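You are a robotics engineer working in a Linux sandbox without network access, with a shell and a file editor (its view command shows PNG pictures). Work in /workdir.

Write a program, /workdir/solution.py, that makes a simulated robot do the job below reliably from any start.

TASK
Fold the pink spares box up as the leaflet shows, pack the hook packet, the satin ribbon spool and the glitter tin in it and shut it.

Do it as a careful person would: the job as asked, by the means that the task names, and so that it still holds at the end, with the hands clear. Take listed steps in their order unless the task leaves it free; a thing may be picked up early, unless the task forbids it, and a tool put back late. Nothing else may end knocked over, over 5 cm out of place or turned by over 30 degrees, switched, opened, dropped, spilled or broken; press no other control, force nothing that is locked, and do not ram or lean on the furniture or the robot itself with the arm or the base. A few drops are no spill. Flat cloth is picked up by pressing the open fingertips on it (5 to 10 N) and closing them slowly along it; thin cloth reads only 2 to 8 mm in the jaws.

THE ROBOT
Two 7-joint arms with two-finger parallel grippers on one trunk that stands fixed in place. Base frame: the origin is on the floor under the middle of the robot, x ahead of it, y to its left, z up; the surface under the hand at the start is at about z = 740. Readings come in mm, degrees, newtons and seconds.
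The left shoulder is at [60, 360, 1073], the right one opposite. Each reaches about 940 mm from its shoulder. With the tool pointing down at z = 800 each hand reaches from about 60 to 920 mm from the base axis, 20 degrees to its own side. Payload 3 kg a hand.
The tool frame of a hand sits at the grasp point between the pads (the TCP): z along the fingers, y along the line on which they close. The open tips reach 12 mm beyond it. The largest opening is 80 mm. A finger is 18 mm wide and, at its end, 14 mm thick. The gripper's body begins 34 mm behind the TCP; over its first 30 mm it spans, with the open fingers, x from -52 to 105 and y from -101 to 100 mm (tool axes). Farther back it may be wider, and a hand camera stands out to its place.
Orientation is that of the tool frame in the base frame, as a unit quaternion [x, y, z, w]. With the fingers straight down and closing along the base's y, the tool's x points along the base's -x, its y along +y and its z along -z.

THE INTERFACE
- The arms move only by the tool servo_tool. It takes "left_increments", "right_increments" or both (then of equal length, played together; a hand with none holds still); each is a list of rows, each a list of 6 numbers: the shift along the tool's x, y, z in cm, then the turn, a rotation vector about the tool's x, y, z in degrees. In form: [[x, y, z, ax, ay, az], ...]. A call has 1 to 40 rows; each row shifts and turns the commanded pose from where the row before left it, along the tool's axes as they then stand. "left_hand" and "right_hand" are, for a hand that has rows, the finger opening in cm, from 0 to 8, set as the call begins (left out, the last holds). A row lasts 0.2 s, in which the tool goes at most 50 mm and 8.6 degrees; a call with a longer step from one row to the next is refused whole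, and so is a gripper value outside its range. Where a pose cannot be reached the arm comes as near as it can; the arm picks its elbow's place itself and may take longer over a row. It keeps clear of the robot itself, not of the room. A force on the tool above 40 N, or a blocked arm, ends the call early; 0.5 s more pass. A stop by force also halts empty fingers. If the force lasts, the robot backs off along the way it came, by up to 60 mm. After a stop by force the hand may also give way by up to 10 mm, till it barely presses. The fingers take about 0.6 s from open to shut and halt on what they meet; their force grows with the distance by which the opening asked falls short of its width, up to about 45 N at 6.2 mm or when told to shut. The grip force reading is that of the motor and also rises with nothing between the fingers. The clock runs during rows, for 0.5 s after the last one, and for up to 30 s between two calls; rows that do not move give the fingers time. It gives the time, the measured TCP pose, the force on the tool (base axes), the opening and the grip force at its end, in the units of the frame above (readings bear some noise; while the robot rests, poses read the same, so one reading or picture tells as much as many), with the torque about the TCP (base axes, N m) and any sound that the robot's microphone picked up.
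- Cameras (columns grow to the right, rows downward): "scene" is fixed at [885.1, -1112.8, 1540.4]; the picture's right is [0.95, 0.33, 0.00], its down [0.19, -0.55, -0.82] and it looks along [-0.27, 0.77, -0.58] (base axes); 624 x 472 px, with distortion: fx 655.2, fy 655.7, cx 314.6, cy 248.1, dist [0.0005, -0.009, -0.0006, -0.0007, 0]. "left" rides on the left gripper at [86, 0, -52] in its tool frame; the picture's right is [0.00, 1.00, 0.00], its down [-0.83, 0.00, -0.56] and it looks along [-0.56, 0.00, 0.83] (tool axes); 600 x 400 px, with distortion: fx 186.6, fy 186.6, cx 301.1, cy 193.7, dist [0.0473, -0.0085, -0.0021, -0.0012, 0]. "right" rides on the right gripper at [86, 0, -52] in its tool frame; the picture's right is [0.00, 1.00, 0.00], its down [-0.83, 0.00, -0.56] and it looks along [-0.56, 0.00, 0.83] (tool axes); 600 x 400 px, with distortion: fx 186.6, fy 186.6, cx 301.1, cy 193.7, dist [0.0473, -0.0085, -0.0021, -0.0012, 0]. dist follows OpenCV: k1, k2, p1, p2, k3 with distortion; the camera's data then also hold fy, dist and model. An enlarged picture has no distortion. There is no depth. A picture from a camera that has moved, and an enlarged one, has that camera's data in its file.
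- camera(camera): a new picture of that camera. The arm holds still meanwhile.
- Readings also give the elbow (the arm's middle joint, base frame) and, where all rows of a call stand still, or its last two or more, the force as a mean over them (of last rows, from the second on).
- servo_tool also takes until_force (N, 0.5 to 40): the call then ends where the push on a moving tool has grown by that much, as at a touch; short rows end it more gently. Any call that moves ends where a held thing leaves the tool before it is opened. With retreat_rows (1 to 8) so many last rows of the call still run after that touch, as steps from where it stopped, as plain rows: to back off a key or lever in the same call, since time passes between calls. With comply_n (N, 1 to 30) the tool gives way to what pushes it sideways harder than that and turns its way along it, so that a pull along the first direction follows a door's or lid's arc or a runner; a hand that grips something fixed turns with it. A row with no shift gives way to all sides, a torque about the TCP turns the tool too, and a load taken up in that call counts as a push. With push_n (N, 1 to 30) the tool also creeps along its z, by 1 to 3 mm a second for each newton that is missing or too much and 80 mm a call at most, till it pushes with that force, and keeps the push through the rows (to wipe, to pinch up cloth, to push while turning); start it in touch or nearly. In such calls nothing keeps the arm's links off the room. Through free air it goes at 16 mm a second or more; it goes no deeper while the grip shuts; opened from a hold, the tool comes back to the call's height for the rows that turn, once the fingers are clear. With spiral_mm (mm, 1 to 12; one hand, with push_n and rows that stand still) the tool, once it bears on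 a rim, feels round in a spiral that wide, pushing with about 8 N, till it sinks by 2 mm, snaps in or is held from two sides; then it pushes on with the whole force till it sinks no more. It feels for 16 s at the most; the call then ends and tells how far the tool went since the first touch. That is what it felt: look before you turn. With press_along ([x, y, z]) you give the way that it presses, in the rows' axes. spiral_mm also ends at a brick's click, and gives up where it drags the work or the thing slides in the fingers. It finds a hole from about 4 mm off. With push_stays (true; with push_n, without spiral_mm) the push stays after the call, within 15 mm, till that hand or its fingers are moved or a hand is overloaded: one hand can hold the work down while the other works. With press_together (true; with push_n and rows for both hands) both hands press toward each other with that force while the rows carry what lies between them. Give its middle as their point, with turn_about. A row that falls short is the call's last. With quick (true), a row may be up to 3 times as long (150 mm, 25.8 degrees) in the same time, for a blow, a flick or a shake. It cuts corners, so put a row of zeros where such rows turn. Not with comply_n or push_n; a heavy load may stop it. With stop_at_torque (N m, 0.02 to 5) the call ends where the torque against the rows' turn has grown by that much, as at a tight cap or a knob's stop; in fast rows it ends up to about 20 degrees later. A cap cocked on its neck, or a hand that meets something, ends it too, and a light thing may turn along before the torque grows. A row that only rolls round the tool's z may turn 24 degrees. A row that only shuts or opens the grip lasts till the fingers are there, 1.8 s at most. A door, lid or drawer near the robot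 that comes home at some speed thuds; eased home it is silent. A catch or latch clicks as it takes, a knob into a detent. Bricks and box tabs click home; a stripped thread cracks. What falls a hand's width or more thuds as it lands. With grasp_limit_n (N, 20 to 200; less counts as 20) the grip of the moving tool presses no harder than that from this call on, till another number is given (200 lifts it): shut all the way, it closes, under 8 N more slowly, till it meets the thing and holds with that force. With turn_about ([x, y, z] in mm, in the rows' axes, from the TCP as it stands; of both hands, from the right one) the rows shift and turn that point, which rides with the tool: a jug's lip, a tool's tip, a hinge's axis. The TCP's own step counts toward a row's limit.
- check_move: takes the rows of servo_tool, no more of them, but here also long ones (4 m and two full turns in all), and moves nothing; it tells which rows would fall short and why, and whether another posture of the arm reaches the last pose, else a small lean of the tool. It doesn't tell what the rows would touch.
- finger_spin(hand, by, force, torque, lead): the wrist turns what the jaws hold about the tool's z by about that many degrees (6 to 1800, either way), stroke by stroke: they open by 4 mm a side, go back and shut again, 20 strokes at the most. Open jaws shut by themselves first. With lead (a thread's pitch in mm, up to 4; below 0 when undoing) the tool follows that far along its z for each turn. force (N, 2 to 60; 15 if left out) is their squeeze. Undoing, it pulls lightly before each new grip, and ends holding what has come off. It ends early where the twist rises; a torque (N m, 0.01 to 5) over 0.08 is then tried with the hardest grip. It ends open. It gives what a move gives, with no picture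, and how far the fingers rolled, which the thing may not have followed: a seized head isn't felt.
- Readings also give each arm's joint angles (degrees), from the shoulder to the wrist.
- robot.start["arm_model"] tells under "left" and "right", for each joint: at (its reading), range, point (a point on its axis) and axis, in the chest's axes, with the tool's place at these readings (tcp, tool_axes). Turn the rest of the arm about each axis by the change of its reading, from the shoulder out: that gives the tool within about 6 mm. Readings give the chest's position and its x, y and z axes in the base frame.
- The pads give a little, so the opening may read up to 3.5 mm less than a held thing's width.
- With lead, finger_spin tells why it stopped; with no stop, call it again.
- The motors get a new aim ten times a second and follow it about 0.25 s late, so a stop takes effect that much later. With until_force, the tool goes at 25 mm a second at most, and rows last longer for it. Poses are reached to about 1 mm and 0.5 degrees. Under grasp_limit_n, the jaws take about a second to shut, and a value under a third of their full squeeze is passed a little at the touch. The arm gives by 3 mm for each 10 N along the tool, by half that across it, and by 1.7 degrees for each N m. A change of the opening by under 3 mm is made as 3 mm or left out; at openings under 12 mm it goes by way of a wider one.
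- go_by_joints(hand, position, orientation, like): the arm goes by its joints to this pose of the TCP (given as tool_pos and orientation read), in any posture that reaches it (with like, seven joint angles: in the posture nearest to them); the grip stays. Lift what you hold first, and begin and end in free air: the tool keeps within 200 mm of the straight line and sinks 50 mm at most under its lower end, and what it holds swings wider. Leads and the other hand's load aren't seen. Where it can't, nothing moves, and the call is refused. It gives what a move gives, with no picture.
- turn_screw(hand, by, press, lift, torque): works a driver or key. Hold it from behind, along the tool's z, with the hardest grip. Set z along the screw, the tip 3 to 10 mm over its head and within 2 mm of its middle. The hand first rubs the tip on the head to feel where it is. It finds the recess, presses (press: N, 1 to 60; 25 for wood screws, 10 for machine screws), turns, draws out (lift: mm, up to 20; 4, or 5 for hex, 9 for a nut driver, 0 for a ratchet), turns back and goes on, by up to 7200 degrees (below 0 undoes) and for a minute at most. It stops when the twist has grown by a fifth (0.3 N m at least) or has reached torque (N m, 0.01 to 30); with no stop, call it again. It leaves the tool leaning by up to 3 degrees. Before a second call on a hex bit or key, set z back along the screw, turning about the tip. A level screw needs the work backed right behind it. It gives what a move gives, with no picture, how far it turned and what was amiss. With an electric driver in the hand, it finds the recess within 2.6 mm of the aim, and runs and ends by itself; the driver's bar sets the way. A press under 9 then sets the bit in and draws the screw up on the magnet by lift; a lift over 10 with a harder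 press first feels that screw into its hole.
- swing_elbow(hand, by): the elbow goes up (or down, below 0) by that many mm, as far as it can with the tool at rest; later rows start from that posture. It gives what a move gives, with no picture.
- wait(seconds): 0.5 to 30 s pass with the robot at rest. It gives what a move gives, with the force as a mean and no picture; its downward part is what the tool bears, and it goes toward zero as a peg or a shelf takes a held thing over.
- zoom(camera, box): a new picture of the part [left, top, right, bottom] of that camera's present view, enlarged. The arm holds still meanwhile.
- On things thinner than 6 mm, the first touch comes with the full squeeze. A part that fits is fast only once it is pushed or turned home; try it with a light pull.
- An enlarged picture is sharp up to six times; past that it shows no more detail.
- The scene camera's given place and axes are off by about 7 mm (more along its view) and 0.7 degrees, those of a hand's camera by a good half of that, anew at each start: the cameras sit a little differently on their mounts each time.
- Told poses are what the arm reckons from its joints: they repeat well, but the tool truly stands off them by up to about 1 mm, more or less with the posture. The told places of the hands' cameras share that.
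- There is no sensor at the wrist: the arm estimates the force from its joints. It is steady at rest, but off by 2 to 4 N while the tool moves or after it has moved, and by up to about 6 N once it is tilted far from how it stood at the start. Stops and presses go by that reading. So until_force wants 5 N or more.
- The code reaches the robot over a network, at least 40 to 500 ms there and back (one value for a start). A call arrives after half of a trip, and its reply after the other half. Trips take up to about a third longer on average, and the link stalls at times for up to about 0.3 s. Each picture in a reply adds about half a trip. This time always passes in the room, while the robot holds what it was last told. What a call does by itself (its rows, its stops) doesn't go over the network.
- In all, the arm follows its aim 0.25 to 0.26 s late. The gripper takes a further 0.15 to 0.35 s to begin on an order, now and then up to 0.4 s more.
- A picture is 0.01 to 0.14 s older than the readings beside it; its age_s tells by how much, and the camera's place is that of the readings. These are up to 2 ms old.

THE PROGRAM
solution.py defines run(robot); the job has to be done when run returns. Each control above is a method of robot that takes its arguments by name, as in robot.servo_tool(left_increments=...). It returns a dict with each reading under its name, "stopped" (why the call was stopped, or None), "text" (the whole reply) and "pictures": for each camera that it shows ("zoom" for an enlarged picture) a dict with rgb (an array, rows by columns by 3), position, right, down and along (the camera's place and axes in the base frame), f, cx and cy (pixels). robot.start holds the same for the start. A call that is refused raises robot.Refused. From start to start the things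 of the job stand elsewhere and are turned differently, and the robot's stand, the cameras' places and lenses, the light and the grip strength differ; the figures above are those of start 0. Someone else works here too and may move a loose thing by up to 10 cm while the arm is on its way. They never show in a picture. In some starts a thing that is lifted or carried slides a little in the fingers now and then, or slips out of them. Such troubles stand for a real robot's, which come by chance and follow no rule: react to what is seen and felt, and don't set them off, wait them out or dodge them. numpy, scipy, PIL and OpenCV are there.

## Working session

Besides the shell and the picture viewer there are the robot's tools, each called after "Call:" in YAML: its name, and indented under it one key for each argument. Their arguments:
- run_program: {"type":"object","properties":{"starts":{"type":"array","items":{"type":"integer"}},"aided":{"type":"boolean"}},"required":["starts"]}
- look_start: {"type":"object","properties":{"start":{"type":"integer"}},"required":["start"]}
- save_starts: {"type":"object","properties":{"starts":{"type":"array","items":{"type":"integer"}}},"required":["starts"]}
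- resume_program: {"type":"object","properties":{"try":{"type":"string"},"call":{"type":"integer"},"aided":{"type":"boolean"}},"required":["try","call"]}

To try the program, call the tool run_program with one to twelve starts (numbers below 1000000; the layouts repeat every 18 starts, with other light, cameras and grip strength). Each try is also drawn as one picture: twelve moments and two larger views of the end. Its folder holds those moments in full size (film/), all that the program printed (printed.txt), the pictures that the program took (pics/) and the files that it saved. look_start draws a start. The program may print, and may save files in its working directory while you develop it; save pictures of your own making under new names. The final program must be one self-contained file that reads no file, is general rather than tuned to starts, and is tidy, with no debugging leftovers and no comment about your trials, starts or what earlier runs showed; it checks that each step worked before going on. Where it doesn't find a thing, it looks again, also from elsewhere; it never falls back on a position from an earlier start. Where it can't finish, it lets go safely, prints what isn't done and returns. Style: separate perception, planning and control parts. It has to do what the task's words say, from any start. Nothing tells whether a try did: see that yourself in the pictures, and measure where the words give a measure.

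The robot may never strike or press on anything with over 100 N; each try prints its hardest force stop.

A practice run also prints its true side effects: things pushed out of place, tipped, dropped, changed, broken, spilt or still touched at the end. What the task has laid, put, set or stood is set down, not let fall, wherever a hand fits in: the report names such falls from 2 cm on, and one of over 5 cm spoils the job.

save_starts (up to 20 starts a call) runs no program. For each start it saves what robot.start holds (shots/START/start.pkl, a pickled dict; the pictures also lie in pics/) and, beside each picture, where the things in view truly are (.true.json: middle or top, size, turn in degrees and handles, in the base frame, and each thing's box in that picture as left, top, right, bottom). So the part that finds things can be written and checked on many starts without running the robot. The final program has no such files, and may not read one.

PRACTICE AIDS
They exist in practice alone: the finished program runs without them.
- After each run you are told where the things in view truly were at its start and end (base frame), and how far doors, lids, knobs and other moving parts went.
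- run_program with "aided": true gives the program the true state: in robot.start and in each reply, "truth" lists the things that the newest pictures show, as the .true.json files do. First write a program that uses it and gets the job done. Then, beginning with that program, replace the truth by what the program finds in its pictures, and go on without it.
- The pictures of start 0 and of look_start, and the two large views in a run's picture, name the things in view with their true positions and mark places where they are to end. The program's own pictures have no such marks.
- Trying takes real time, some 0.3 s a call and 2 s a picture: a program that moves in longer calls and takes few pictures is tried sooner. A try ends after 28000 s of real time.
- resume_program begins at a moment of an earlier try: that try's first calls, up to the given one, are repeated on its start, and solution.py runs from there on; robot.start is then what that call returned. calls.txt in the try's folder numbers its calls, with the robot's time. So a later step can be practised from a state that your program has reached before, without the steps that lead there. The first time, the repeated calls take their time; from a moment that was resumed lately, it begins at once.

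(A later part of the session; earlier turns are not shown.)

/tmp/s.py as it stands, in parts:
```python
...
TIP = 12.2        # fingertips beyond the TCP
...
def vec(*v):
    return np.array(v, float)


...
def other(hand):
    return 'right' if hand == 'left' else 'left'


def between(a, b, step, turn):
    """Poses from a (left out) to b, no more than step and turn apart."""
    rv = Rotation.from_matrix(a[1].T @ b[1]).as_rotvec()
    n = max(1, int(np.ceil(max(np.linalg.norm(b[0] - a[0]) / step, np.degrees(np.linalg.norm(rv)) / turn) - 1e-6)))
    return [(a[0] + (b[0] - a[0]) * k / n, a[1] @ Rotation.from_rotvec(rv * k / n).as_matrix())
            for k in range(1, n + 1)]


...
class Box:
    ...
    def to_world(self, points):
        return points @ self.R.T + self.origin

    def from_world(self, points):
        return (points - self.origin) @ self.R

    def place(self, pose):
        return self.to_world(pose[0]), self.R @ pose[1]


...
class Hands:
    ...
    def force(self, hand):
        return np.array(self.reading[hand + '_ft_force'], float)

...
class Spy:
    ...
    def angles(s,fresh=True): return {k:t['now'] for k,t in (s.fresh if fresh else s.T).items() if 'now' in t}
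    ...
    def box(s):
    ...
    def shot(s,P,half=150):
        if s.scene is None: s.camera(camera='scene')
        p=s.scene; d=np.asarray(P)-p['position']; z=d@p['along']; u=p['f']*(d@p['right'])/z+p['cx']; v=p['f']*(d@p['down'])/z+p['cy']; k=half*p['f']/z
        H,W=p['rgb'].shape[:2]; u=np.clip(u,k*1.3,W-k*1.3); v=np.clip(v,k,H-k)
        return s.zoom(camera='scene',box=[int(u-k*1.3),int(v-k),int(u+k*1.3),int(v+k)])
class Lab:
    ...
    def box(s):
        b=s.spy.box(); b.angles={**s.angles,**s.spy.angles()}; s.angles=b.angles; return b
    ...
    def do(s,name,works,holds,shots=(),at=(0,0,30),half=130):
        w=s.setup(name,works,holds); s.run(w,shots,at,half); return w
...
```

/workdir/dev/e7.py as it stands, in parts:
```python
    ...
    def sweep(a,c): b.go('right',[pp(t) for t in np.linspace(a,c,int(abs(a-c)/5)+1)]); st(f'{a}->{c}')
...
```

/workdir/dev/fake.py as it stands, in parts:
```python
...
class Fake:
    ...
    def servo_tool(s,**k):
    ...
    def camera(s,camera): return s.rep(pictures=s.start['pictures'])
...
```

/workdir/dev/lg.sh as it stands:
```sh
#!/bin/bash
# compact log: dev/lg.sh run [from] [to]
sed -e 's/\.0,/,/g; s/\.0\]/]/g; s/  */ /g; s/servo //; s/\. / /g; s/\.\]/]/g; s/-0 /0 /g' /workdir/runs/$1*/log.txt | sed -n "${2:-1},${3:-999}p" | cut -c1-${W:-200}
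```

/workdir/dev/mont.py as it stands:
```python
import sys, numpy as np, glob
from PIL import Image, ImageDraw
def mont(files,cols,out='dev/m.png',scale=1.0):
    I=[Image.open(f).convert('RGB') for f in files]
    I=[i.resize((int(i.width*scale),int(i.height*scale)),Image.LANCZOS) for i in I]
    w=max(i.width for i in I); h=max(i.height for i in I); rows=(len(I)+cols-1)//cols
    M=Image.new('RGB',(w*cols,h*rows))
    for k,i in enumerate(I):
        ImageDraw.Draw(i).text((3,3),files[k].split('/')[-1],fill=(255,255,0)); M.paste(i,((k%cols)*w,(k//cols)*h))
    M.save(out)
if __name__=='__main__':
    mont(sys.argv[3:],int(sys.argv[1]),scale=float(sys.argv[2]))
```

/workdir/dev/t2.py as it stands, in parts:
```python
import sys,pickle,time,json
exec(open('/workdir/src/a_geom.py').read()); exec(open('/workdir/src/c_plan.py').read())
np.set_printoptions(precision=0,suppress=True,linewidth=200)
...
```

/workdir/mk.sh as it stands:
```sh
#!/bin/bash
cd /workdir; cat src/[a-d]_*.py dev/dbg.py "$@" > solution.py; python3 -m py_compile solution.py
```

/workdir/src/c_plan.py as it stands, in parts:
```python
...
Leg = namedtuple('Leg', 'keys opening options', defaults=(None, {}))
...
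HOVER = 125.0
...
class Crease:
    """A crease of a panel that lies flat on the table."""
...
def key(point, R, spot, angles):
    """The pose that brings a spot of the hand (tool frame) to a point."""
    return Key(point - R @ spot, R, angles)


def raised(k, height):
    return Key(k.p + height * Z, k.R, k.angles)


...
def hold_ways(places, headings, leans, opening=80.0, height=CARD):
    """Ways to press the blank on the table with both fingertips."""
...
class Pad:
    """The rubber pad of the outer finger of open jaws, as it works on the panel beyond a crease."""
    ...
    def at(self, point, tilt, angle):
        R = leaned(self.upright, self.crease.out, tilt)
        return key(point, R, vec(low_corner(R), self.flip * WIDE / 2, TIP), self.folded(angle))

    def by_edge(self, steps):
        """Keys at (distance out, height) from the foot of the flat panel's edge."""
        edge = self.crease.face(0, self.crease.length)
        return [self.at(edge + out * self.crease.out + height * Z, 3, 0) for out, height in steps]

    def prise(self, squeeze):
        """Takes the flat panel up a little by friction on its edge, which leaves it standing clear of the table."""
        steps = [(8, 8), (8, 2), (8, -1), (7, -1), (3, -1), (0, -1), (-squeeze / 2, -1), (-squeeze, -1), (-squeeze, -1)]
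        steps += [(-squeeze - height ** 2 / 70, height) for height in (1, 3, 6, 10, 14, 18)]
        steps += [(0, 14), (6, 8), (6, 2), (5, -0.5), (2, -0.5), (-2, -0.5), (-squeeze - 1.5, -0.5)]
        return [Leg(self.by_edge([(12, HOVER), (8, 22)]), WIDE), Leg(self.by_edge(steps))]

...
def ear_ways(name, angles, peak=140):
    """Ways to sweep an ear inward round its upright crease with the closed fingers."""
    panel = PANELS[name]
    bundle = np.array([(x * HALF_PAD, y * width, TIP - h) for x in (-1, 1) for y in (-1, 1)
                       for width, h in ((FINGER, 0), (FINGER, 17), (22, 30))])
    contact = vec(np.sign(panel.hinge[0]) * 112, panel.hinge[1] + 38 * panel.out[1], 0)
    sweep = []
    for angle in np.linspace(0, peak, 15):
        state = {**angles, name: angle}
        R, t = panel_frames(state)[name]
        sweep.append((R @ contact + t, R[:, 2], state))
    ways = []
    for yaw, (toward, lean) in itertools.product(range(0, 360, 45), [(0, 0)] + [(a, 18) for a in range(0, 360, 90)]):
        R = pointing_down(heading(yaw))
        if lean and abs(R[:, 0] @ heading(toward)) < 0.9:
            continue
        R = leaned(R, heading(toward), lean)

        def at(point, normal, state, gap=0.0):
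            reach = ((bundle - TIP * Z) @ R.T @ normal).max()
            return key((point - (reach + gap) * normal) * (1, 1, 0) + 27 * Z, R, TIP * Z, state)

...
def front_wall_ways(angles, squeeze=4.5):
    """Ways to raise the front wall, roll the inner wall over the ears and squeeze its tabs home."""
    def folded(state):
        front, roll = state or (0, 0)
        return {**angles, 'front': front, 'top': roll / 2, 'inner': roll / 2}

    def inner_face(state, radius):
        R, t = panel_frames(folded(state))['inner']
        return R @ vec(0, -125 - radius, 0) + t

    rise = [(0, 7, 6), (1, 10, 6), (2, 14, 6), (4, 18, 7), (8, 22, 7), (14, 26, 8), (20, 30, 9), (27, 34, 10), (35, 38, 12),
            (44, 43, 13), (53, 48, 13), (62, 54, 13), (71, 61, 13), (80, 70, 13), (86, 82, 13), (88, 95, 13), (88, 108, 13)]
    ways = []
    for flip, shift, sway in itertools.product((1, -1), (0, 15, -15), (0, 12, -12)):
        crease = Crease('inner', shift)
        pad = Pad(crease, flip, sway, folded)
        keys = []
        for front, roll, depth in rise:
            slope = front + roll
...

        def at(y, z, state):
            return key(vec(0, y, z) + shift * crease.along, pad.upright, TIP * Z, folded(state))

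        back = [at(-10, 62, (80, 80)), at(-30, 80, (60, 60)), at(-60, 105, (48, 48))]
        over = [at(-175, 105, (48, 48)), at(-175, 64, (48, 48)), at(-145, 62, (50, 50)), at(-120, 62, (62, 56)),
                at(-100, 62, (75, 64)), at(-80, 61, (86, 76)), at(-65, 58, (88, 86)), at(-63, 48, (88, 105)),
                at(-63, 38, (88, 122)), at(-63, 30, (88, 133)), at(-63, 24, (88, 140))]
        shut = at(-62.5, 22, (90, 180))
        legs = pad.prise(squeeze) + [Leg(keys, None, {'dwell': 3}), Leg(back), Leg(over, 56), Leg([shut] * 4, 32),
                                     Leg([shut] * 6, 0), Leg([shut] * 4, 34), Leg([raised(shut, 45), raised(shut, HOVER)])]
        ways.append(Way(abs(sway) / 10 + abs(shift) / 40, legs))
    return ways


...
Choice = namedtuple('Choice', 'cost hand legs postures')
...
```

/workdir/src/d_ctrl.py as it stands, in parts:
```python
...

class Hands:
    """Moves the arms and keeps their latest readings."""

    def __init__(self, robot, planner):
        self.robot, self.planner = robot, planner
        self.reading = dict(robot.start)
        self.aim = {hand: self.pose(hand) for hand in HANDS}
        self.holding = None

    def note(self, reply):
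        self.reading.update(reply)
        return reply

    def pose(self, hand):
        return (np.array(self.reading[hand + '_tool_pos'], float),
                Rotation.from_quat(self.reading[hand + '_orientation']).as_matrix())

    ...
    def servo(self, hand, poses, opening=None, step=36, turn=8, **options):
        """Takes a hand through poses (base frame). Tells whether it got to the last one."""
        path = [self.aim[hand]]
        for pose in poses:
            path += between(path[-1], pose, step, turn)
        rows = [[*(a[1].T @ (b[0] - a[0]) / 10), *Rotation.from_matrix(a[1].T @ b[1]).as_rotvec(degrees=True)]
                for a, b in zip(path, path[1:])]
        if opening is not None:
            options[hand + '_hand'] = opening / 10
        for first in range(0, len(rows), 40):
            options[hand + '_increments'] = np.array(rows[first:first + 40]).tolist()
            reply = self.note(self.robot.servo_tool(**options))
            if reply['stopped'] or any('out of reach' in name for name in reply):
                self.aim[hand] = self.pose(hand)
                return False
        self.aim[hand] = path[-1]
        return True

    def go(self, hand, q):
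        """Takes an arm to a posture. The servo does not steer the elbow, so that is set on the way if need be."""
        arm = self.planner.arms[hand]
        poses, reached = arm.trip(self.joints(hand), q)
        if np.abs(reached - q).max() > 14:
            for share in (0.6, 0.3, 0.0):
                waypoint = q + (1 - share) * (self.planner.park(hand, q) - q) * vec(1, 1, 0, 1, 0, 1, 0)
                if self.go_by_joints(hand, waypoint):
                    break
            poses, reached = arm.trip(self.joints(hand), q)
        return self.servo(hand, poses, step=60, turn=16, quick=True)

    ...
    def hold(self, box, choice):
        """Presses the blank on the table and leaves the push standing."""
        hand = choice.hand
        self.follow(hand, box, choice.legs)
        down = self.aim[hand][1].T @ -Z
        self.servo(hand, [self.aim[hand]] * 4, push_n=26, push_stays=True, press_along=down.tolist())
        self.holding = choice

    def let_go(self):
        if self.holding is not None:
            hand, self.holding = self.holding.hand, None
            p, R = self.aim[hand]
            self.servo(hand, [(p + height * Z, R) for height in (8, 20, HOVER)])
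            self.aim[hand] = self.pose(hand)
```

View /workdir/dev/m.png

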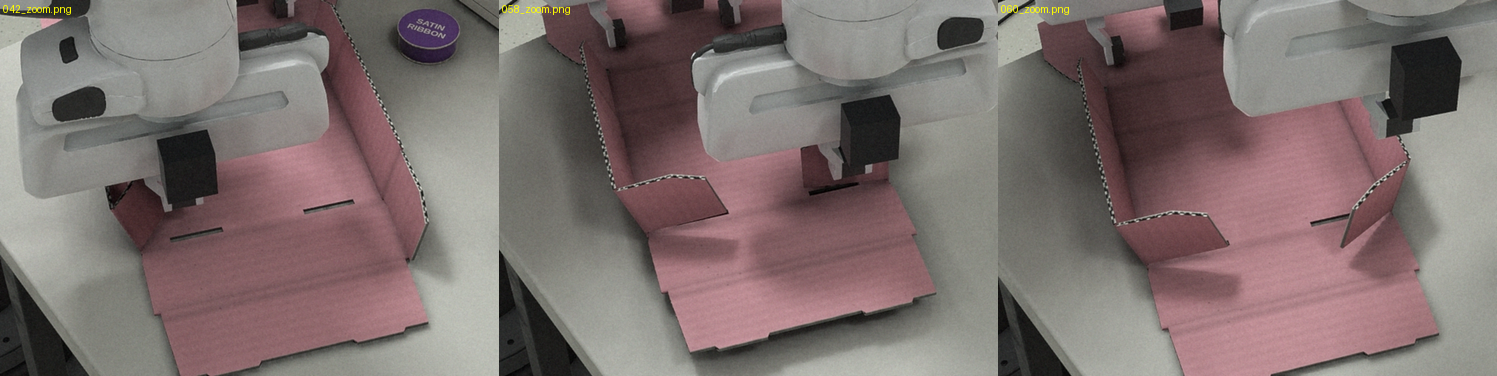

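```bash
cd /workdir && python3 - <<'EOF'
s=open('src/c_plan.py').read()
s=s.replace("""    contact = vec(np.sign(panel.hinge[0]) * 112, panel.hinge[1] + 38 * panel.out[1], 0)""","""    contact = vec(np.sign(panel.hinge[0]) * 108, panel.hinge[1] + 40 * panel.out[1], 0)""")
s=s.replace("""        sweep.append((R @ contact + t, R[:, 2], state))""","""        sweep.append((R @ contact + t + 5 * np.sin(np.radians(angle)) * Z, R[:, 2], state))""")
s=s.replace("""            return key((point - (reach + gap) * normal) * (1, 1, 0) + 27 * Z, R, TIP * Z, state)""","""            return key(point - (reach + gap) * normal * (1, 1, 0), R, TIP * Z, state)""")
open('src/c_plan.py','w').write(s)
s=open('src/d_ctrl.py').read()
a=s.index("        rows = [[*(a[1].T"); b=s.index("    def go(self")
s=s[:a]+'''        if opening is not None:
            options[hand + '_hand'] = opening / 10
        done, jolts = 0, 0
        while done < len(path) - 1:
            part = [self.aim[hand]] + path[done + 1:done + 41]
            options[hand + '_increments'] = [row(a, b) for a, b in zip(part, part[1:])]
            reply = self.note(self.robot.servo_tool(**options))
            if reply['stopped'] or any('out of reach' in name for name in reply):
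                self.aim[hand] = self.pose(hand)
                jolts += 1
                if 'limit' not in (reply['stopped'] or '') or jolts > 1:
                    return False
                self.press_again(other(hand))
                nearest = np.argmin([np.linalg.norm(p - self.aim[hand][0]) for p, _ in part])
                path = [self.aim[hand]] + between(self.aim[hand], part[nearest], step, turn) + path[done + nearest + 1:]
                done = 0
            else:
                done += len(part) - 1
                self.aim[hand] = part[-1]
        return True

'''+s[b:]
s=s.replace('''class Hands:''','''def row(a, b):
    """The servo row that leads from one pose to another."""
    turn = Rotation.from_matrix(a[1].T @ b[1]).as_rotvec(degrees=True)
    return np.concatenate([a[1].T @ (b[0] - a[0]) / 10, turn]).tolist()


class Hands:''')
s=s.replace('''        down = self.aim[hand][1].T @ -Z
        self.servo(hand, [self.aim[hand]] * 4, push_n=26, push_stays=True, press_along=down.tolist())
        self.holding = choice
''','''        self.holding = choice
        self.press_again(hand)

    def press_again(self, hand):
        if self.holding is not None and self.holding.hand == hand:
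            down = self.aim[hand][1].T @ -Z
            self.note(self.robot.servo_tool(**{hand + '_increments': [[0] * 6] * 4}, push_n=26, push_stays=True,
                                            press_along=down.tolist()))
''')
open('src/d_ctrl.py','w').write(s)
EOF
cat > dev/x6.py <<'EOF'
def run(robot):
    L=Lab(robot); L.angles={'side+':76,'side-':70,'front ear-':73}; L.spy.camera(camera='scene'); A=lambda: dict(L.box().angles)
    lid=hold_ways([(x,y) for x in(-25,0,25) for y in(160,)],(0,180),(0,15,-15))
    L.do('front ear+',ear_ways('front ear+',A()),lid)
    L.do('front',front_wall_ways(A()),lid,shots=(2,3,4,6,8),at=(0,-60,30))
EOF
./mk.sh dev/x6.py
```

```text
(no output)
```

```bash
cd /workdir && sed -n 30,35p runs/026_start1/calls.txt
```

```text
30 99.5 s servo_tool
31 101.6 s servo_tool
32 103.9 s servo_tool
33 108.0 s go_by_joints
34 110.2 s servo_tool
35 112.9 s servo_tool
```

Call:
resume_program:
  try: "026_start1"
  call: 32
  aided: true

```text
start 1: the program ran to its end; ended at 179 s after 33 calls; force stops 0; side effects: spares box lid is still touched; picture: runs/027_start1/film.png
truly, at the start (base frame, mm): pink spares box middle [542.0, 85.0, 741.0], turned 68.0 degrees; hook packet middle [822.0, 257.0, 749.0], turned 169.0 degrees; pink spares box inside top [540.0, 85.0, 743.0], turned 68.0 degrees; satin ribbon spool middle [524.0, 282.0, 749.0], turned 26.0 degrees; glitter tin middle [732.0, 210.0, 749.0], turned 6.0 degrees; box leaflet middle [590.0, 434.0, 873.0], turned 0.0 degrees; pink spares box left side middle [500.0, -20.0, 741.0], turned to -0.0 degrees (shut 90.0, open 0.0); pink spares box left front ear middle [586.0, -54.0, 741.0], turned to -0.0 degrees (shut 90.0, open 0.0); pink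 spares box left back ear middle [415.0, 15.0, 741.0], turned to 0.0 degrees (shut 90.0, open 0.0); pink spares box front wall middle [627.0, 50.0, 741.0], turned to -0.0 degrees (shut 90.0, open 0.0); pink spares box wall top middle [654.0, 39.0, 741.0], turned to -0.0 degrees (shut 90.0, open 0.0); pink spares box inner wall middle [680.0, 29.0, 741.0], turned to -0.0 degrees (shut 90.0, open 0.0); pink spares box back wall middle [456.0, 119.0, 741.0], turned to -0.0 degrees (shut 90.0, open 0.0); pink spares box left lid wing middle [335.0, 59.0, 741.0], turned to 0.0 degrees (shut 90.0, open 0.0); pink spares box lid middle [375.0, 151.0, 741.0], turned to -0.0 degrees (shut 90.0, open 0.0); pink spares box right side middle [583.0, 189.0, 741.0], turned to -0.0 degrees (shut 90.0, open 0.0)
truly, at the end (base frame, mm): pink spares box middle [542.0, 86.0, 742.0], turned 68.0 degrees; hook packet middle [822.0, 257.0, 749.0], turned 169.0 degrees; pink spares box inside top [540.0, 86.0, 743.0], turned 68.0 degrees; satin ribbon spool middle [524.0, 282.0, 749.0], turned 26.0 degrees; glitter tin middle [732.0, 210.0, 749.0], turned 6.0 degrees; pink spares box lid middle [375.0, 152.0, 741.0], turned to 0.3 degrees (shut 90.0, open 0.0); pink spares box back wall middle [456.0, 120.0, 742.0], turned to -0.3 degrees (shut 90.0, open 0.0); pink spares box right lid wing middle [410.0, 247.0, 742.0], turned to 0.4 degrees (shut 90.0, open 0.0); pink spares box right back ear middle [491.0, 206.0, 766.0], turned to 0.5 degrees (shut 90.0, open 0.0); pink spares box left lid wing middle [335.0, 60.0, 742.0], turned to 0.3 degrees (shut 90.0, open 0.0); pink spares box left front ear middle [583.0, -5.0, 775.0], turned to 73.1 degrees (shut 90.0, open 0.0); pink spares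 box left back ear middle [421.0, 32.0, 766.0], turned to 1.1 degrees (shut 90.0, open 0.0); pink spares box right front ear middle [629.0, 120.0, 773.0], turned to 81.2 degrees (shut 90.0, open 0.0); pink spares box inner wall middle [669.0, 34.0, 768.0], turned to 0.8 degrees (shut 90.0, open 0.0); pink spares box front wall middle [627.0, 51.0, 742.0], turned to 2.0 degrees (shut 90.0, open 0.0); pink spares box wall top middle [653.0, 41.0, 746.0], turned to 49.2 degrees (shut 90.0, open 0.0)
truly, parts that move: pink spares box left side turns from 90 (shut) to 0 (open) degrees: -0 at the start, -0 to 124.9 on the way, 70 at the end; pink spares box left front ear turns from 90 (shut) to 0 (open) degrees: -0 at the start, -0 to 133.3 on the way, 73.1 at the end; pink spares box left back ear turns from 90 (shut) to 0 (open) degrees: 0 at the start, 0 to 1.2 on the way, 1.1 at the end; pink spares box front wall turns from 90 (shut) to 0 (open) degrees: -0 at the start, -0.2 to 2 on the way, 2 at the end; pink spares box wall top turns from 90 (shut) to 0 (open) degrees: -0 at the start, -0.1 to 49.2 on the way, 49.2 at the end; pink spares box inner wall turns from 90 (shut) to 0 (open) degrees: -0 at the start, -0 to 1.2 on the way, 0.8 at the end; pink spares box back wall turns from 90 (shut) to 0 (open) degrees: -0 at the start, -0.4 to -0 on the way, -0.3 at the end; pink spares box left lid wing turns from 90 (shut) to 0 (open) degrees: 0 at the start, 0 to 0.3 on the way, 0.3 at the end
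```

```bash
cd /workdir && dev/lg.sh 027 6 | grep -v " go_by" | sed 's/be-=1//'; python3 dev/mont.py 3 0.8 $(ls runs/027_start1/pics/*zoom*.png)
```

```text
6 118s l 9 [687.8 175.6 898 ] F [-1 -1 2] w 80.1 | [542, 87, 742] 68.0  side+=76 side-=70
7 121s l 5 [688.6 174.9 773.2] F [0 0 3] w 0.0 | [542, 87, 742] 68.0  side+=76
8 125s l 15 [603.1 119.6 783.8] F [ 3 -2 3] w 0.0 | [542, 87, 741] 68.0  fe+=150 fe-=73 inner=1 side+=93
9 126s wait r 0 [389.8 120.9 756.6] F [-3 -6 26] w 79.6 | [542, 87, 741] 68.0  fe+=150 fe-=73 inner=1 side+=93
10 129s l 8 [664.6 113 889.7] F [ 0 0 0] w 0.0 | [542, 87, 742] 68.0  fe+=82 side+=77
# front cost 3.7 gap 22 right 2.3 0.1 hold [ 25 160 15.2] [0 -1 0]
11 132s r 5 [389.3 119.9 870.1] F [ 1 0 -1] w 79.8 | [542, 87, 742] 68.0  fe+=81 inner=1 side+=77
12 135s l 10 [ 492.8 297.9 1089.7] F [0 0 1] w 0.0 | [542, 87, 742] 68.0  fe+=81 fe-=73 side+=77 side-=70
13 139s r 14 [ 492 -298.6 1092.5] F [1 0 2] w 79.8 | [542, 87, 742] 68.0  fe+=81 fe-=73 side+=77 side-=70
14 142s l 16 [402.7 168.5 879.2] F [ 1 -1 2] w 0.0 | [542, 87, 742] 68.0  fe+=81 fe-=73 side+=77 side-=70
15 145s l 7 [401.9 168.4 755.3] F [0 -2 6] w 79.8 | [542, 87, 742] 68.0  fe+=81 fe-=73 side+=77 side-=70
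16 147s l 4 [401.9 168.4 755 ] F [-5 2 27] w 79.8 | [542, 87, 742] 68.0  fe+=81 fe-=73 side+=77 side-=70
18 151s r 5 [673.7 25.7 881.8] F [-1 1 2] w 79.8 | [542, 87, 742] 68.0  fe-=73 inner=1
19 152s r 4 [669.9 27.7 778.7] F [-1 0 1] w 79.8 | [542, 87, 742] 68.0 fe+=81 fe-=73 inner=1
20 157s r 22 [662.3 29.1 756.8] F [11 -3 0] w 80.1 | [542, 86, 742] 68.0 fe+=81 fe-=73 inner=1 top=1
21 161s r 17 [530.6 82 805.3] F [2 2 1] w 79.8 | [542, 86, 742] 68.0  front=2 fe+=81 fe-=73 side+=76 side-=70
22 165s wait r 0 [530.6 81.9 805.3] F [2 2 1] w 79.8 | [542, 86, 742] 68.0  front=2 fe+=81 fe-=73 side+=76 side-=70
24 167s r 4 [591.7 48 857.5] F [-1 0 -1] w 79.8 | [542, 86, 742] 68.0 front=2 fe+=81 fe-=73 top=49
26 171s r 15 [594.4 47.1 775.7] F [0 0 1] w 55.9 | [542, 86, 742] 68.0 front=2 fe+=81 fe-=73 side-=70 top=49
28 173s r 4 [594.1 47.1 774.3] F [0 0 1] w 31.7 | [542, 86, 742] 68.0 front=2 fe+=81 fe-=73 side-=70 top=49
29 175s r 6 [594.6 47.9 773.6] F [0 0 1] w 0.0 | [542, 86, 742] 68.0 front=2 fe+=81 fe-=73 side-=70 top=49
31 177s r 4 [594.3 47.9 773.8] F [0 0 1] w 34.1 | [542, 86, 742] 68.0 front=2 fe+=81 fe-=73 side-=70 top=49
32 179s r 5 [593.7 47.6 898.7] F [ 1 1 -1] w 34.1 | [542, 86, 742] 68.0  front=2 fe+=81 fe-=73
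```

View /workdir/dev/m.png

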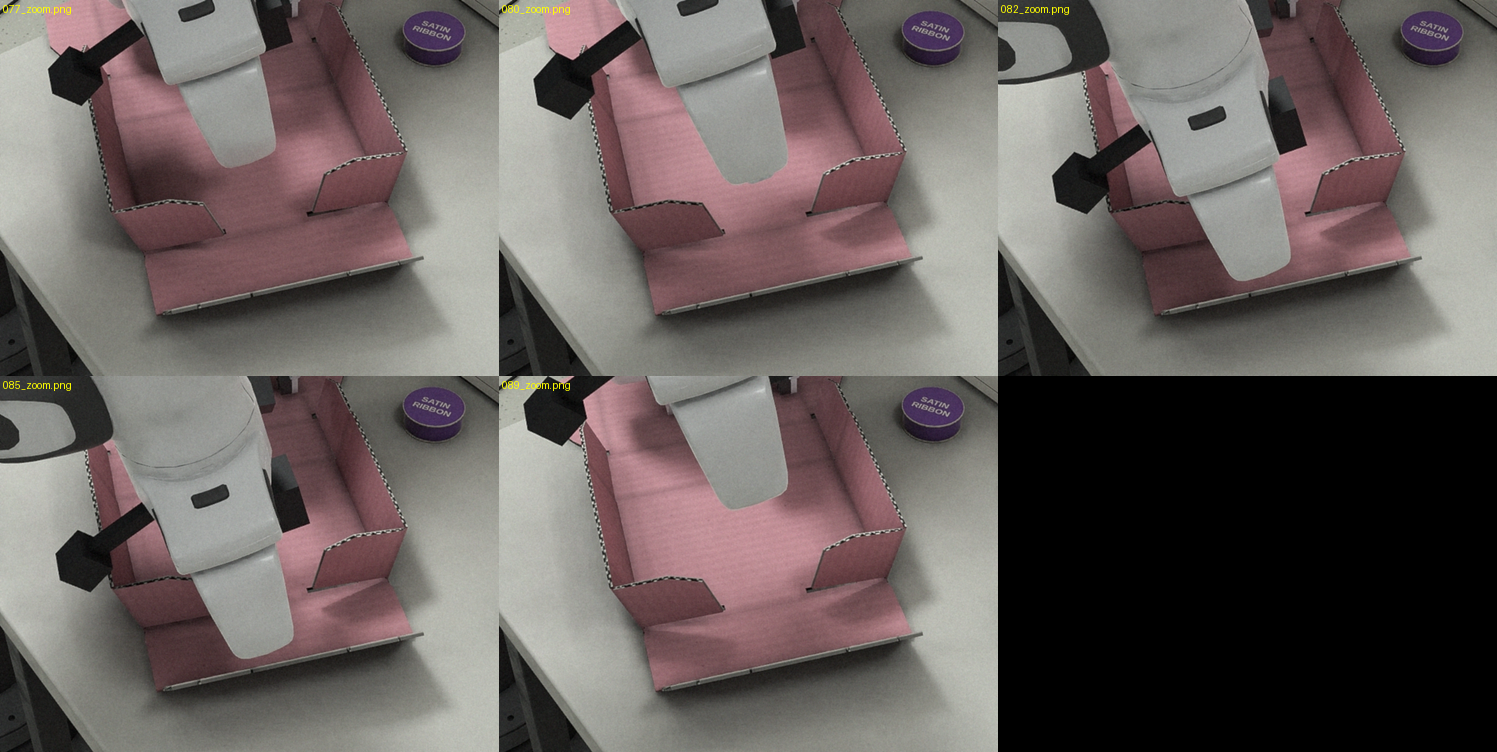

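```bash
cd /workdir && sed -n 46,54p runs/027_start1/calls.txt && cat > dev/x7.py <<'EOF'
def run(robot):
    L=Lab(robot); L.angles={'side+':76,'side-':70,'front ear-':73,'front ear+':81}; S=L.spy; H=L.H; S.camera(camera='scene'); S.camera(camera='right'); box=L.box()
    H.holding=Choice(0,'left',None,None); H.press_again('left')
    R0=box.R.T@H.pose('right')[1]; c=Crease('inner'); flip=np.sign(R0[:,1]@c.out)
    pad=Pad(c,flip,0,lambda a:{})
    def go(y,z,tilt=3):
        H.servo('right',[box.place(pad.at(vec(0,y,z),tilt,0))],step=4); p,R=H.pose('right')
        a=S.angles(); print(y,z,box.from_world(p+R@vec(0,flip*40,TIP)),'F',(box.R.T@H.force('right')).round(),[a.get(k) for k in('back','front','top','inner')],S.T['pink spares box']['centre'],file=open('t.txt','a'))
    for y,z in((-180,8),(-180,-1),(-173,-1),(-168,-1),(-168,4),(-167,10),(-165,18),(-162,26),(-157,34),(-151,42),(-143,50),(-133,58),(-122,64),(-110,70),(-95,76),(-80,80)): go(y,z,np.interp(z,(10,50),(3,12)))
    S.shot(box.to_world(vec(0,-90,30)),110)
EOF
./mk.sh dev/x7.py
```

```text
46 142.5 s servo_tool
47 145.2 s servo_tool
48 146.7 s servo_tool
49 149.0 s go_by_joints
50 150.7 s servo_tool
51 152.2 s servo_tool
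52 157.3 s servo_tool
53 161.4 s servo_tool
54 165.1 s wait
```

Call:
resume_program:
  try: "027_start1"
  call: 51
  aided: true

```text
start 1: the program ran to its end; ended at 176 s after 20 calls; force stops 0; side effects: spares box inner is still touched; spares box lid is still touched; picture: runs/028_start1/film.png
truly, at the start (base frame, mm): pink spares box middle [542.0, 85.0, 741.0], turned 68.0 degrees; hook packet middle [822.0, 257.0, 749.0], turned 169.0 degrees; pink spares box inside top [540.0, 85.0, 743.0], turned 68.0 degrees; satin ribbon spool middle [524.0, 282.0, 749.0], turned 26.0 degrees; glitter tin middle [732.0, 210.0, 749.0], turned 6.0 degrees; box leaflet middle [590.0, 434.0, 873.0], turned 0.0 degrees; pink spares box left side middle [500.0, -20.0, 741.0], turned to -0.0 degrees (shut 90.0, open 0.0); pink spares box left front ear middle [586.0, -54.0, 741.0], turned to -0.0 degrees (shut 90.0, open 0.0); pink spares box left back ear middle [415.0, 15.0, 741.0], turned to 0.0 degrees (shut 90.0, open 0.0); pink spares box front wall middle [627.0, 50.0, 741.0], turned to -0.0 degrees (shut 90.0, open 0.0); pink spares box wall top middle [654.0, 39.0, 741.0], turned to -0.0 degrees (shut 90.0, open 0.0); pink spares box inner wall middle [680.0, 29.0, 741.0], turned to -0.0 degrees (shut 90.0, open 0.0); pink spares box back wall middle [456.0, 119.0, 741.0], turned to -0.0 degrees (shut 90.0, open 0.0); pink spares box left lid wing middle [335.0, 59.0, 741.0], turned to 0.0 degrees (shut 90.0, open 0.0); pink spares box lid middle [375.0, 151.0, 741.0], turned to -0.0 degrees (shut 90.0, open 0.0); pink spares box right side middle [583.0, 189.0, 741.0], turned to -0.0 degrees (shut 90.0, open 0.0)
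truly, at the end (base frame, mm): pink spares box middle [541.0, 87.0, 755.0], turned 68.0 degrees; hook packet middle [822.0, 257.0, 749.0], turned 169.0 degrees; pink spares box inside top [540.0, 87.0, 757.0], turned 68.0 degrees; satin ribbon spool middle [524.0, 282.0, 749.0], turned 26.0 degrees; glitter tin middle [732.0, 210.0, 749.0], turned 6.0 degrees; pink spares box lid middle [376.0, 153.0, 741.0], turned to 5.4 degrees (shut 90.0, open 0.0); pink spares box inner wall middle [628.0, 52.0, 806.0], turned to 10.8 degrees (shut 90.0, open 0.0); pink spares box back wall middle [456.0, 120.0, 744.0], turned to 2.5 degrees (shut 90.0, open 0.0); pink spares box right front ear middle [623.0, 123.0, 796.0], turned to 81.4 degrees (shut 90.0, open 0.0); pink spares box right lid wing middle [410.0, 247.0, 742.0], turned to 0.4 degrees (shut 90.0, open 0.0); pink spares box front wall middle [625.0, 53.0, 773.0], turned to 12.2 degrees (shut 90.0, open 0.0); pink spares box left front ear middle [577.0, -2.0, 799.0], turned to 73.0 degrees (shut 90.0, open 0.0); pink spares box wall top middle [645.0, 45.0, 785.0], turned to 102.4 degrees (shut 90.0, open 0.0); pink spares box right back ear middle [488.0, 207.0, 767.0], turned to 0.5 degrees (shut 90.0, open 0.0); pink spares box lid flap middle [299.0, 183.0, 741.0], turned to 0.1 degrees (shut 90.0, open 0.0); pink spares box right side middle [572.0, 174.0, 780.0], turned to 76.1 degrees (shut 90.0, open 0.0)
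truly, parts that move: pink spares box left side turns from 90 (shut) to 0 (open) degrees: -0 at the start, -0 to 69.7 on the way, 69.7 at the end; pink spares box left front ear turns from 90 (shut) to 0 (open) degrees: -0 at the start, -0 to 73.1 on the way, 73 at the end; pink spares box left back ear turns from 90 (shut) to 0 (open) degrees: 0 at the start, 0 to 1.2 on the way, 1.2 at the end; pink spares box front wall turns from 90 (shut) to 0 (open) degrees: -0 at the start, -0 to 12.2 on the way, 12.2 at the end; pink spares box wall top turns from 90 (shut) to 0 (open) degrees: -0 at the start, -0 to 102.4 on the way, 102.4 at the end; pink spares box inner wall turns from 90 (shut) to 0 (open) degrees: -0 at the start, -0 to 14.9 on the way, 10.8 at the end; pink spares box back wall turns from 90 (shut) to 0 (open) degrees: -0 at the start, -0.1 to 2.5 on the way, 2.5 at the end; pink spares box left lid wing turns from 90 (shut) to 0 (open) degrees: 0 at the start, 0 to 0.3 on the way, 0.3 at the end
```

```bash
cd /workdir && cat runs/028_start1/t.txt; python3 dev/mont.py 3 1 $(ls runs/028_start1/pics/*zoom*.png)
```

```text
-180 8 [  -0.9 -179.4    7.8] F [-0. -0.  0.] [-0.1, 0.0, 1.0, 1.1] [542.0, 87.0, 742.0]
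-180 -1 [  -1.  -180.7    0.6] F [-1.  1.  4.] [-0.1, 0.0, 1.0, 1.1] [542.0, 87.0, 742.0]
-173 -1 [  -1.1 -175.1    0.4] F [-1. -3.  3.] [-0.1, 0.0, 1.0, 1.1] [542.0, 87.0, 742.0]
-168 -1 [  -1.1 -173.     0.4] F [ 1. -9.  3.] [-0.1, 0.0, 1.0, 1.1] [542.0, 87.0, 742.0]
-168 4 [  -1.8 -172.7    4.2] F [ 0. -9.  1.] [0.1, 1.6, 1.0, 1.1] [542.0, 86.0, 742.0]
-167 10 [  -1.8 -171.9   10.6] F [  0. -11.   1.] [-0.1, 3.8, 3.0, 2.5] [542.0, 86.0, 742.0]
-165 18 [  -2.  -170.4   19.1] F [ 1. -9.  1.] [-0.1, 4.4, 7.1, 6.6] [542.0, 86.0, 742.0]
-162 26 [  -2.1 -167.6   27.6] F [ 1. -9.  2.] [-0.1, 5.6, 10.9, 10.3] [542.0, 86.0, 742.0]
-157 34 [  -2.  -162.5   36.8] F [ -1. -10.   3.] [-0.1, 6.3, 16.5, 14.6] [542.0, 86.0, 742.0]
-151 42 [  -1.9 -155.2   43.7] F [-1. -7.  2.] [-0.1, 4.9, 29.3, 14.9] [542.0, 86.0, 742.0]
-143 50 [  -1.4 -145.7   50.9] F [ 1. -3.  1.] [-0.1, 8.4, 39.0, 13.3] [542.0, 86.0, 742.0]
-133 58 [  -1. -134.   58.] F [-0. -3.  2.] [-0.1, 11.2, 49.1, 13.2] [542.0, 86.0, 742.0]
-122 64 [  -1.3 -123.4   63.3] F [ 1. -3.  2.] [0.5, 12.2, 59.1, 13.0] [542.0, 86.0, 742.0]
-110 70 [  -1.2 -111.1   69.2] F [ 1. -1.  2.] [2.3, 12.2, 71.8, 12.2] [542.0, 86.0, 744.0]
-95 76 [ -1.2 -95.6  75.9] F [-0. -2.  1.] [2.5, 12.2, 86.8, 11.6] [542.0, 86.0, 749.0]
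-80 80 [ -0.8 -80.6  79.9] F [ 0. -1. -0.] [2.5, 12.2, 102.1, 11.0] [541.0, 87.0, 755.0]
```

View /workdir/dev/m.png

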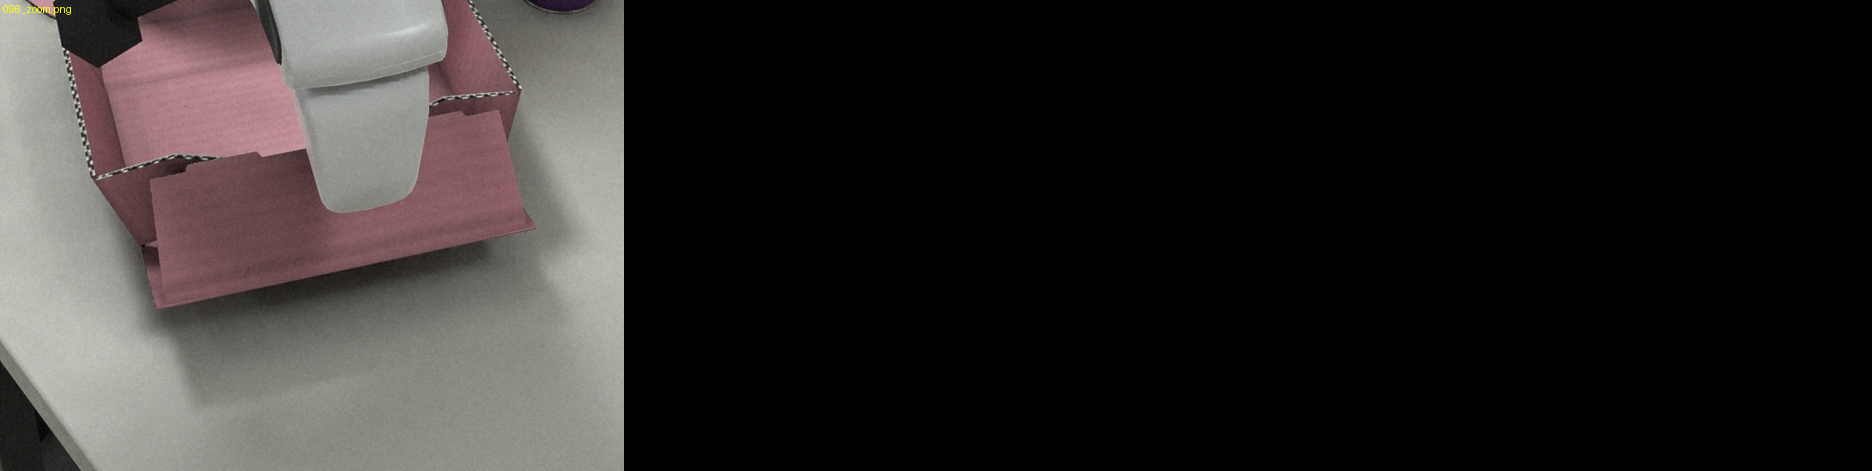

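```bash
cd /workdir
python3 - <<'EOF'
s=open('src/c_plan.py').read()
a=s.index("    rise = [(0, 7, 6)"); b=s.index("        def at(y, z, state):")
new='''    def along_wall(pad, states, squeeze):
        keys = []
        for front, roll, depth in states:
            slope = front + roll
            tilt = np.interp(slope, (15, 70, 130, 170), (3, 10, 10, 3))
            point = inner_face((front, roll), 47) - depth * Z if slope < 90 - tilt else inner_face((front, roll), 47 - depth)
            point = point + squeeze * Y + (pad.crease.hinge[0]) * X
            keys.append(pad.at(point, tilt, (front, roll)))
        return keys

    lift = [(0.3, 0, 1), (1.5, 0, 0), (3, 0, 0), (5, 0, 0), (8, 2, 0), (11, 5, 0), (14, 8, 0), (18, 11, 0), (22, 14, 0),
            (26, 17, 0), (30, 20, 0), (34, 23, 0), (38, 26, 0)]
    rise = [(18, 14, 25), (26, 16, 25), (35, 18, 25), (45, 20, 25), (55, 22, 25), (65, 25, 25), (75, 28, 25),
            (84, 32, 25), (89, 42, 24), (89, 58, 22), (89, 75, 20), (89, 90, 20), (89, 104, 20)]
    ways = []
    for flip, shift, sway in itertools.product((1, -1), (0, 15, -15), (0, 12, -12)):
        crease = Crease('inner', shift)
        pad = Pad(crease, flip, sway, folded)
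        first = pad.by_edge([(8, 8), (8, 2), (8, -1), (7, -1), (3, -1), (0, -1), (-squeeze / 2, -1), (-squeeze, -1), (-squeeze, -1)])
        first += along_wall(pad, lift, squeeze) + pad.by_edge([(-15, 60), (2, 45), (6, 22)])

'''
s=s[:a]+new+s[b:]
s=s.replace("""        legs = pad.prise(squeeze) + [Leg(keys, None, {'dwell': 3}), Leg(back), Leg(over, 56), Leg([shut] * 4, 32),
                                     Leg([shut] * 6, 0), Leg([shut] * 4, 34), Leg([raised(shut, 45), raised(shut, HOVER)])]""",
"""        legs = [pad.prise(squeeze)[0], Leg(first), Leg(along_wall(pad, rise, 0), None, {'dwell': 3}), Leg(back), Leg(over[:7], 56), Leg(over[7:]),
                Leg([shut] * 4, 32), Leg([shut] * 6, 0), Leg([shut] * 4, 34), Leg([raised(shut, 45), raised(shut, HOVER)])]""")
s=s.replace("'top': roll / 2, 'inner': roll / 2}","'top': min(roll, 95), 'inner': max(roll - 95, 0)}")
open('src/c_plan.py','w').write(s)
EOF
cat > dev/x6.py <<'EOF'
def run(robot):
    L=Lab(robot); L.angles={'side+':76,'side-':70,'front ear-':73,'front ear+':81}; L.spy.camera(camera='scene'); A=lambda: dict(L.box().angles)
    L.do('front',front_wall_ways(A()),hold_ways([(x,85) for x in(-56,56)],(90,270),(0,10,-10)),shots=(1,2,4,5,7,9),at=(0,-60,30))
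EOF
./mk.sh dev/x6.py
```

```text
(no output)
```

Call:
resume_program:
  try: "027_start1"
  call: 45
  aided: true

```text
start 1: the program ran to its end; ended at 196 s after 30 calls; force stops 5, the hardest at 56 N; side effects: spares box is still touched; spares box back is still touched; picture: runs/029_start1/film.png
truly, at the start (base frame, mm): pink spares box middle [542.0, 85.0, 741.0], turned 68.0 degrees; hook packet middle [822.0, 257.0, 749.0], turned 169.0 degrees; pink spares box inside top [540.0, 85.0, 743.0], turned 68.0 degrees; satin ribbon spool middle [524.0, 282.0, 749.0], turned 26.0 degrees; glitter tin middle [732.0, 210.0, 749.0], turned 6.0 degrees; box leaflet middle [590.0, 434.0, 873.0], turned 0.0 degrees; pink spares box left side middle [500.0, -20.0, 741.0], turned to -0.0 degrees (shut 90.0, open 0.0); pink spares box left front ear middle [586.0, -54.0, 741.0], turned to -0.0 degrees (shut 90.0, open 0.0); pink spares box left back ear middle [415.0, 15.0, 741.0], turned to 0.0 degrees (shut 90.0, open 0.0); pink spares box front wall middle [627.0, 50.0, 741.0], turned to -0.0 degrees (shut 90.0, open 0.0); pink spares box wall top middle [654.0, 39.0, 741.0], turned to -0.0 degrees (shut 90.0, open 0.0); pink spares box inner wall middle [680.0, 29.0, 741.0], turned to -0.0 degrees (shut 90.0, open 0.0); pink spares box back wall middle [456.0, 119.0, 741.0], turned to -0.0 degrees (shut 90.0, open 0.0); pink spares box left lid wing middle [335.0, 59.0, 741.0], turned to 0.0 degrees (shut 90.0, open 0.0); pink spares box lid middle [375.0, 151.0, 741.0], turned to -0.0 degrees (shut 90.0, open 0.0); pink spares box right side middle [583.0, 189.0, 741.0], turned to -0.0 degrees (shut 90.0, open 0.0)
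truly, at the end (base frame, mm): pink spares box middle [516.0, 101.0, 741.0], turned 58.0 degrees; hook packet middle [822.0, 257.0, 749.0], turned 169.0 degrees; pink spares box inside top [515.0, 101.0, 743.0], turned 58.0 degrees; satin ribbon spool middle [524.0, 282.0, 749.0], turned 26.0 degrees; glitter tin middle [732.0, 210.0, 749.0], turned 6.0 degrees; pink spares box back wall middle [438.0, 149.0, 741.0], turned to 0.0 degrees (shut 90.0, open 0.0); pink spares box right back ear middle [489.0, 231.0, 765.0], turned to 0.5 degrees (shut 90.0, open 0.0); pink spares box right side middle [567.0, 183.0, 765.0], turned to 65.3 degrees (shut 90.0, open 0.0); pink spares box inner wall middle [595.0, 51.0, 817.0], turned to 5.0 degrees (shut 90.0, open 0.0); pink spares box lid middle [364.0, 195.0, 742.0], turned to 0.4 degrees (shut 90.0, open 0.0); pink spares box wall top middle [596.0, 51.0, 788.0], turned to 28.0 degrees (shut 90.0, open 0.0); pink spares box right front ear middle [609.0, 126.0, 777.0], turned to 86.3 degrees (shut 90.0, open 0.0); pink spares box right lid wing middle [415.0, 282.0, 742.0], turned to 0.4 degrees (shut 90.0, open 0.0); pink spares box left back ear middle [387.0, 66.0, 765.0], turned to 1.0 degrees (shut 90.0, open 0.0); pink spares box front wall middle [584.0, 58.0, 763.0], turned to 58.3 degrees (shut 90.0, open 0.0); pink spares box left side middle [465.0, 18.0, 765.0], turned to 64.0 degrees (shut 90.0, open 0.0)
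truly, parts that move: pink spares box left side turns from 90 (shut) to 0 (open) degrees: -0 at the start, -0 to 69.7 on the way, 64 at the end; pink spares box left front ear turns from 90 (shut) to 0 (open) degrees: -0 at the start, -0 to 150.7 on the way, 91.9 at the end; pink spares box left back ear turns from 90 (shut) to 0 (open) degrees: 0 at the start, 0 to 1.2 on the way, 1 at the end; pink spares box front wall turns from 90 (shut) to 0 (open) degrees: -0 at the start, -0 to 108.7 on the way, 58.3 at the end; pink spares box wall top turns from 90 (shut) to 0 (open) degrees: -0 at the start, -0 to 61.9 on the way, 28 at the end; pink spares box inner wall turns from 90 (shut) to 0 (open) degrees: -0 at the start, -6.4 to 19.3 on the way, 5 at the end; pink spares box back wall turns from 90 (shut) to 0 (open) degrees: -0 at the start, -0.1 to -0 on the way, 0 at the end; pink spares box left lid wing turns from 90 (shut) to 0 (open) degrees: 0 at the start, 0 to 0.3 on the way, 0.3 at the end
```

```bash
cd /workdir && dev/lg.sh 029 | grep -v " go_by" | sed 's/be-=1//; s/stopped in row/STOP/; s/the force on the tool passed its limit//'; python3 dev/mont.py 3 0.8 $(ls runs/029_start1/pics/*zoom*.png)
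```

```text
# front cost 10.4 gap 17 right 2.3 4.2 hold [49.3 85 16.6] [ 1 0 -0.2]
3 145s l 4 [481 163.8 881.5] F [1 2 2] w 0.0 | [542, 87, 742] 68.0  fe+=81 fe-=73 side+=77 side-=70
4 148s l 7 [480.7 164 756.5] F [0 0 4] w 80.1 | [542, 87, 741] 68.0  fe+=81 side+=77 side-=70
5 150s l 4 [480.8 163.8 756 ] F [-8 2 28] w 79.8 | [542, 87, 741] 68.0  fe+=81 side+=77 side-=70
7 154s r 5 [673.6 25.5 881.6] F [-1 1 0] w 79.8 | [542, 87, 741] 68.0  fe+=81 fe-=73 inner=1 side+=77
8 155s r 4 [669.9 26.7 778.2] F [-2 0 0] w 79.8 | [542, 87, 741] 68.0  fe+=81 fe-=73 inner=1 side+=77
9 161s r 26 [667.8 28.4 778 ] F [2 2 1] w 79.8 | [542, 87, 741] 68.0  front=15 fe+=81 fe-=73 side+=77
11 165s r 13 [540.4 79.8 822.4] F [ 1 -7 33] w 80.1 | [542, 86, 741] 68.0 front=96 fe+=117 fe-=115 inner=6 side+=73 side-=67 top=41
12 169s wait r 0 [540.7 79.7 821.9] F [ 2 -7 32] w 80.1 | [542, 87, 741] 68.0 front=96 fe+=111 fe-=115 inner=4 side+=73 side-=68 top=45
14 170s r 4 [591.9 48.7 857.8] F [ 0 1 -0] w 79.8 | [542, 86, 741] 68.0 front=52 fe+=82 fe-=73 inner=2 side+=73 side-=68 top=22
15 173s r 11 [605.3 40 812.7] F [ 15 -11 4] w 51.5 | [538, 85, 741] 66.0 front=108 fe+=153 fe-=150 inner=-5 side+=66 side-=65 top=26
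17 175s r 4 [603.6 42.7 812.4] F [2 0 7] w 55.4 STOP 4 (right hand):  | [528, 92, 741] 64.0 front=105 fe+=128 fe-=127 inner=-6 side+=60 side-=59 top=23
18 176s l 4 [481 166.2 755.9] F [-9 4 26] w 80.1 | [528, 92, 741] 64.0 front=104 fe+=125 fe-=124 inner=-5 side+=59 side-=58 top=23
19 178s r 5 [599.8 44.9 811.8] F [ 0 -1 6] w 50.2 STOP 4 (right hand):  | [520, 97, 741] 62.0 front=98 fe+=110 fe-=110 inner=-3 side+=60 side-=59 top=23
# LEG FAILED 5
21 179s r 5 [598.4 46.5 809.1] F [-2 -1 5] w 32.0 STOP 3 (right hand):  | [520, 97, 741] 62.0 front=92 fe+=102 fe-=103 side+=61 side-=60 top=30
22 181s l 4 [482.1 166.6 755.9] F [-8 3 27] w 80.1 | [520, 97, 741] 62.0 front=92 fe+=102 fe-=102 side+=61 side-=60 top=31
23 182s r 6 [602.3 44.8 806.5] F [ 1 -1 -1] w 31.2 STOP 4 (right hand):  | [520, 97, 742] 62.0 front=87 fe+=99 fe-=99 side+=62 side-=60 top=42
# LEG FAILED 6
24 183s r 6 [602.1 45.1 788.9] F [14 1 7] w 0.0 STOP 2 (right hand):  | [519, 99, 742] 61.0 front=70 fe+=95 fe-=96 inner=19 side+=65 side-=63 top=62
25 185s l 4 [482.8 166.8 755.9] F [-9 1 28] w 80.1 | [518, 102, 741] 59.0 front=83 fe+=92 fe-=93 inner=7 side+=65 top=39
26 187s r 6 [598.2 48.3 797.6] F [ 6 -3 15] w 0.0 | [518, 102, 741] 59.0 front=74 fe+=89 fe-=90 inner=14 side+=65 side-=64 top=54
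28 194s r 4 [604.1 44.2 799.5] F [15 -6 4] w 28.6 | [517, 101, 741] 59.0 front=80 fe+=91 fe-=92 inner=14 side+=65 top=45
29 196s r 5 [593.5 48.1 915.5] F [-1 1 -1] w 34.1 | [516, 101, 741] 58.0 front=58 fe+=86 inner=5 side+=65 side-=64 top=28
```

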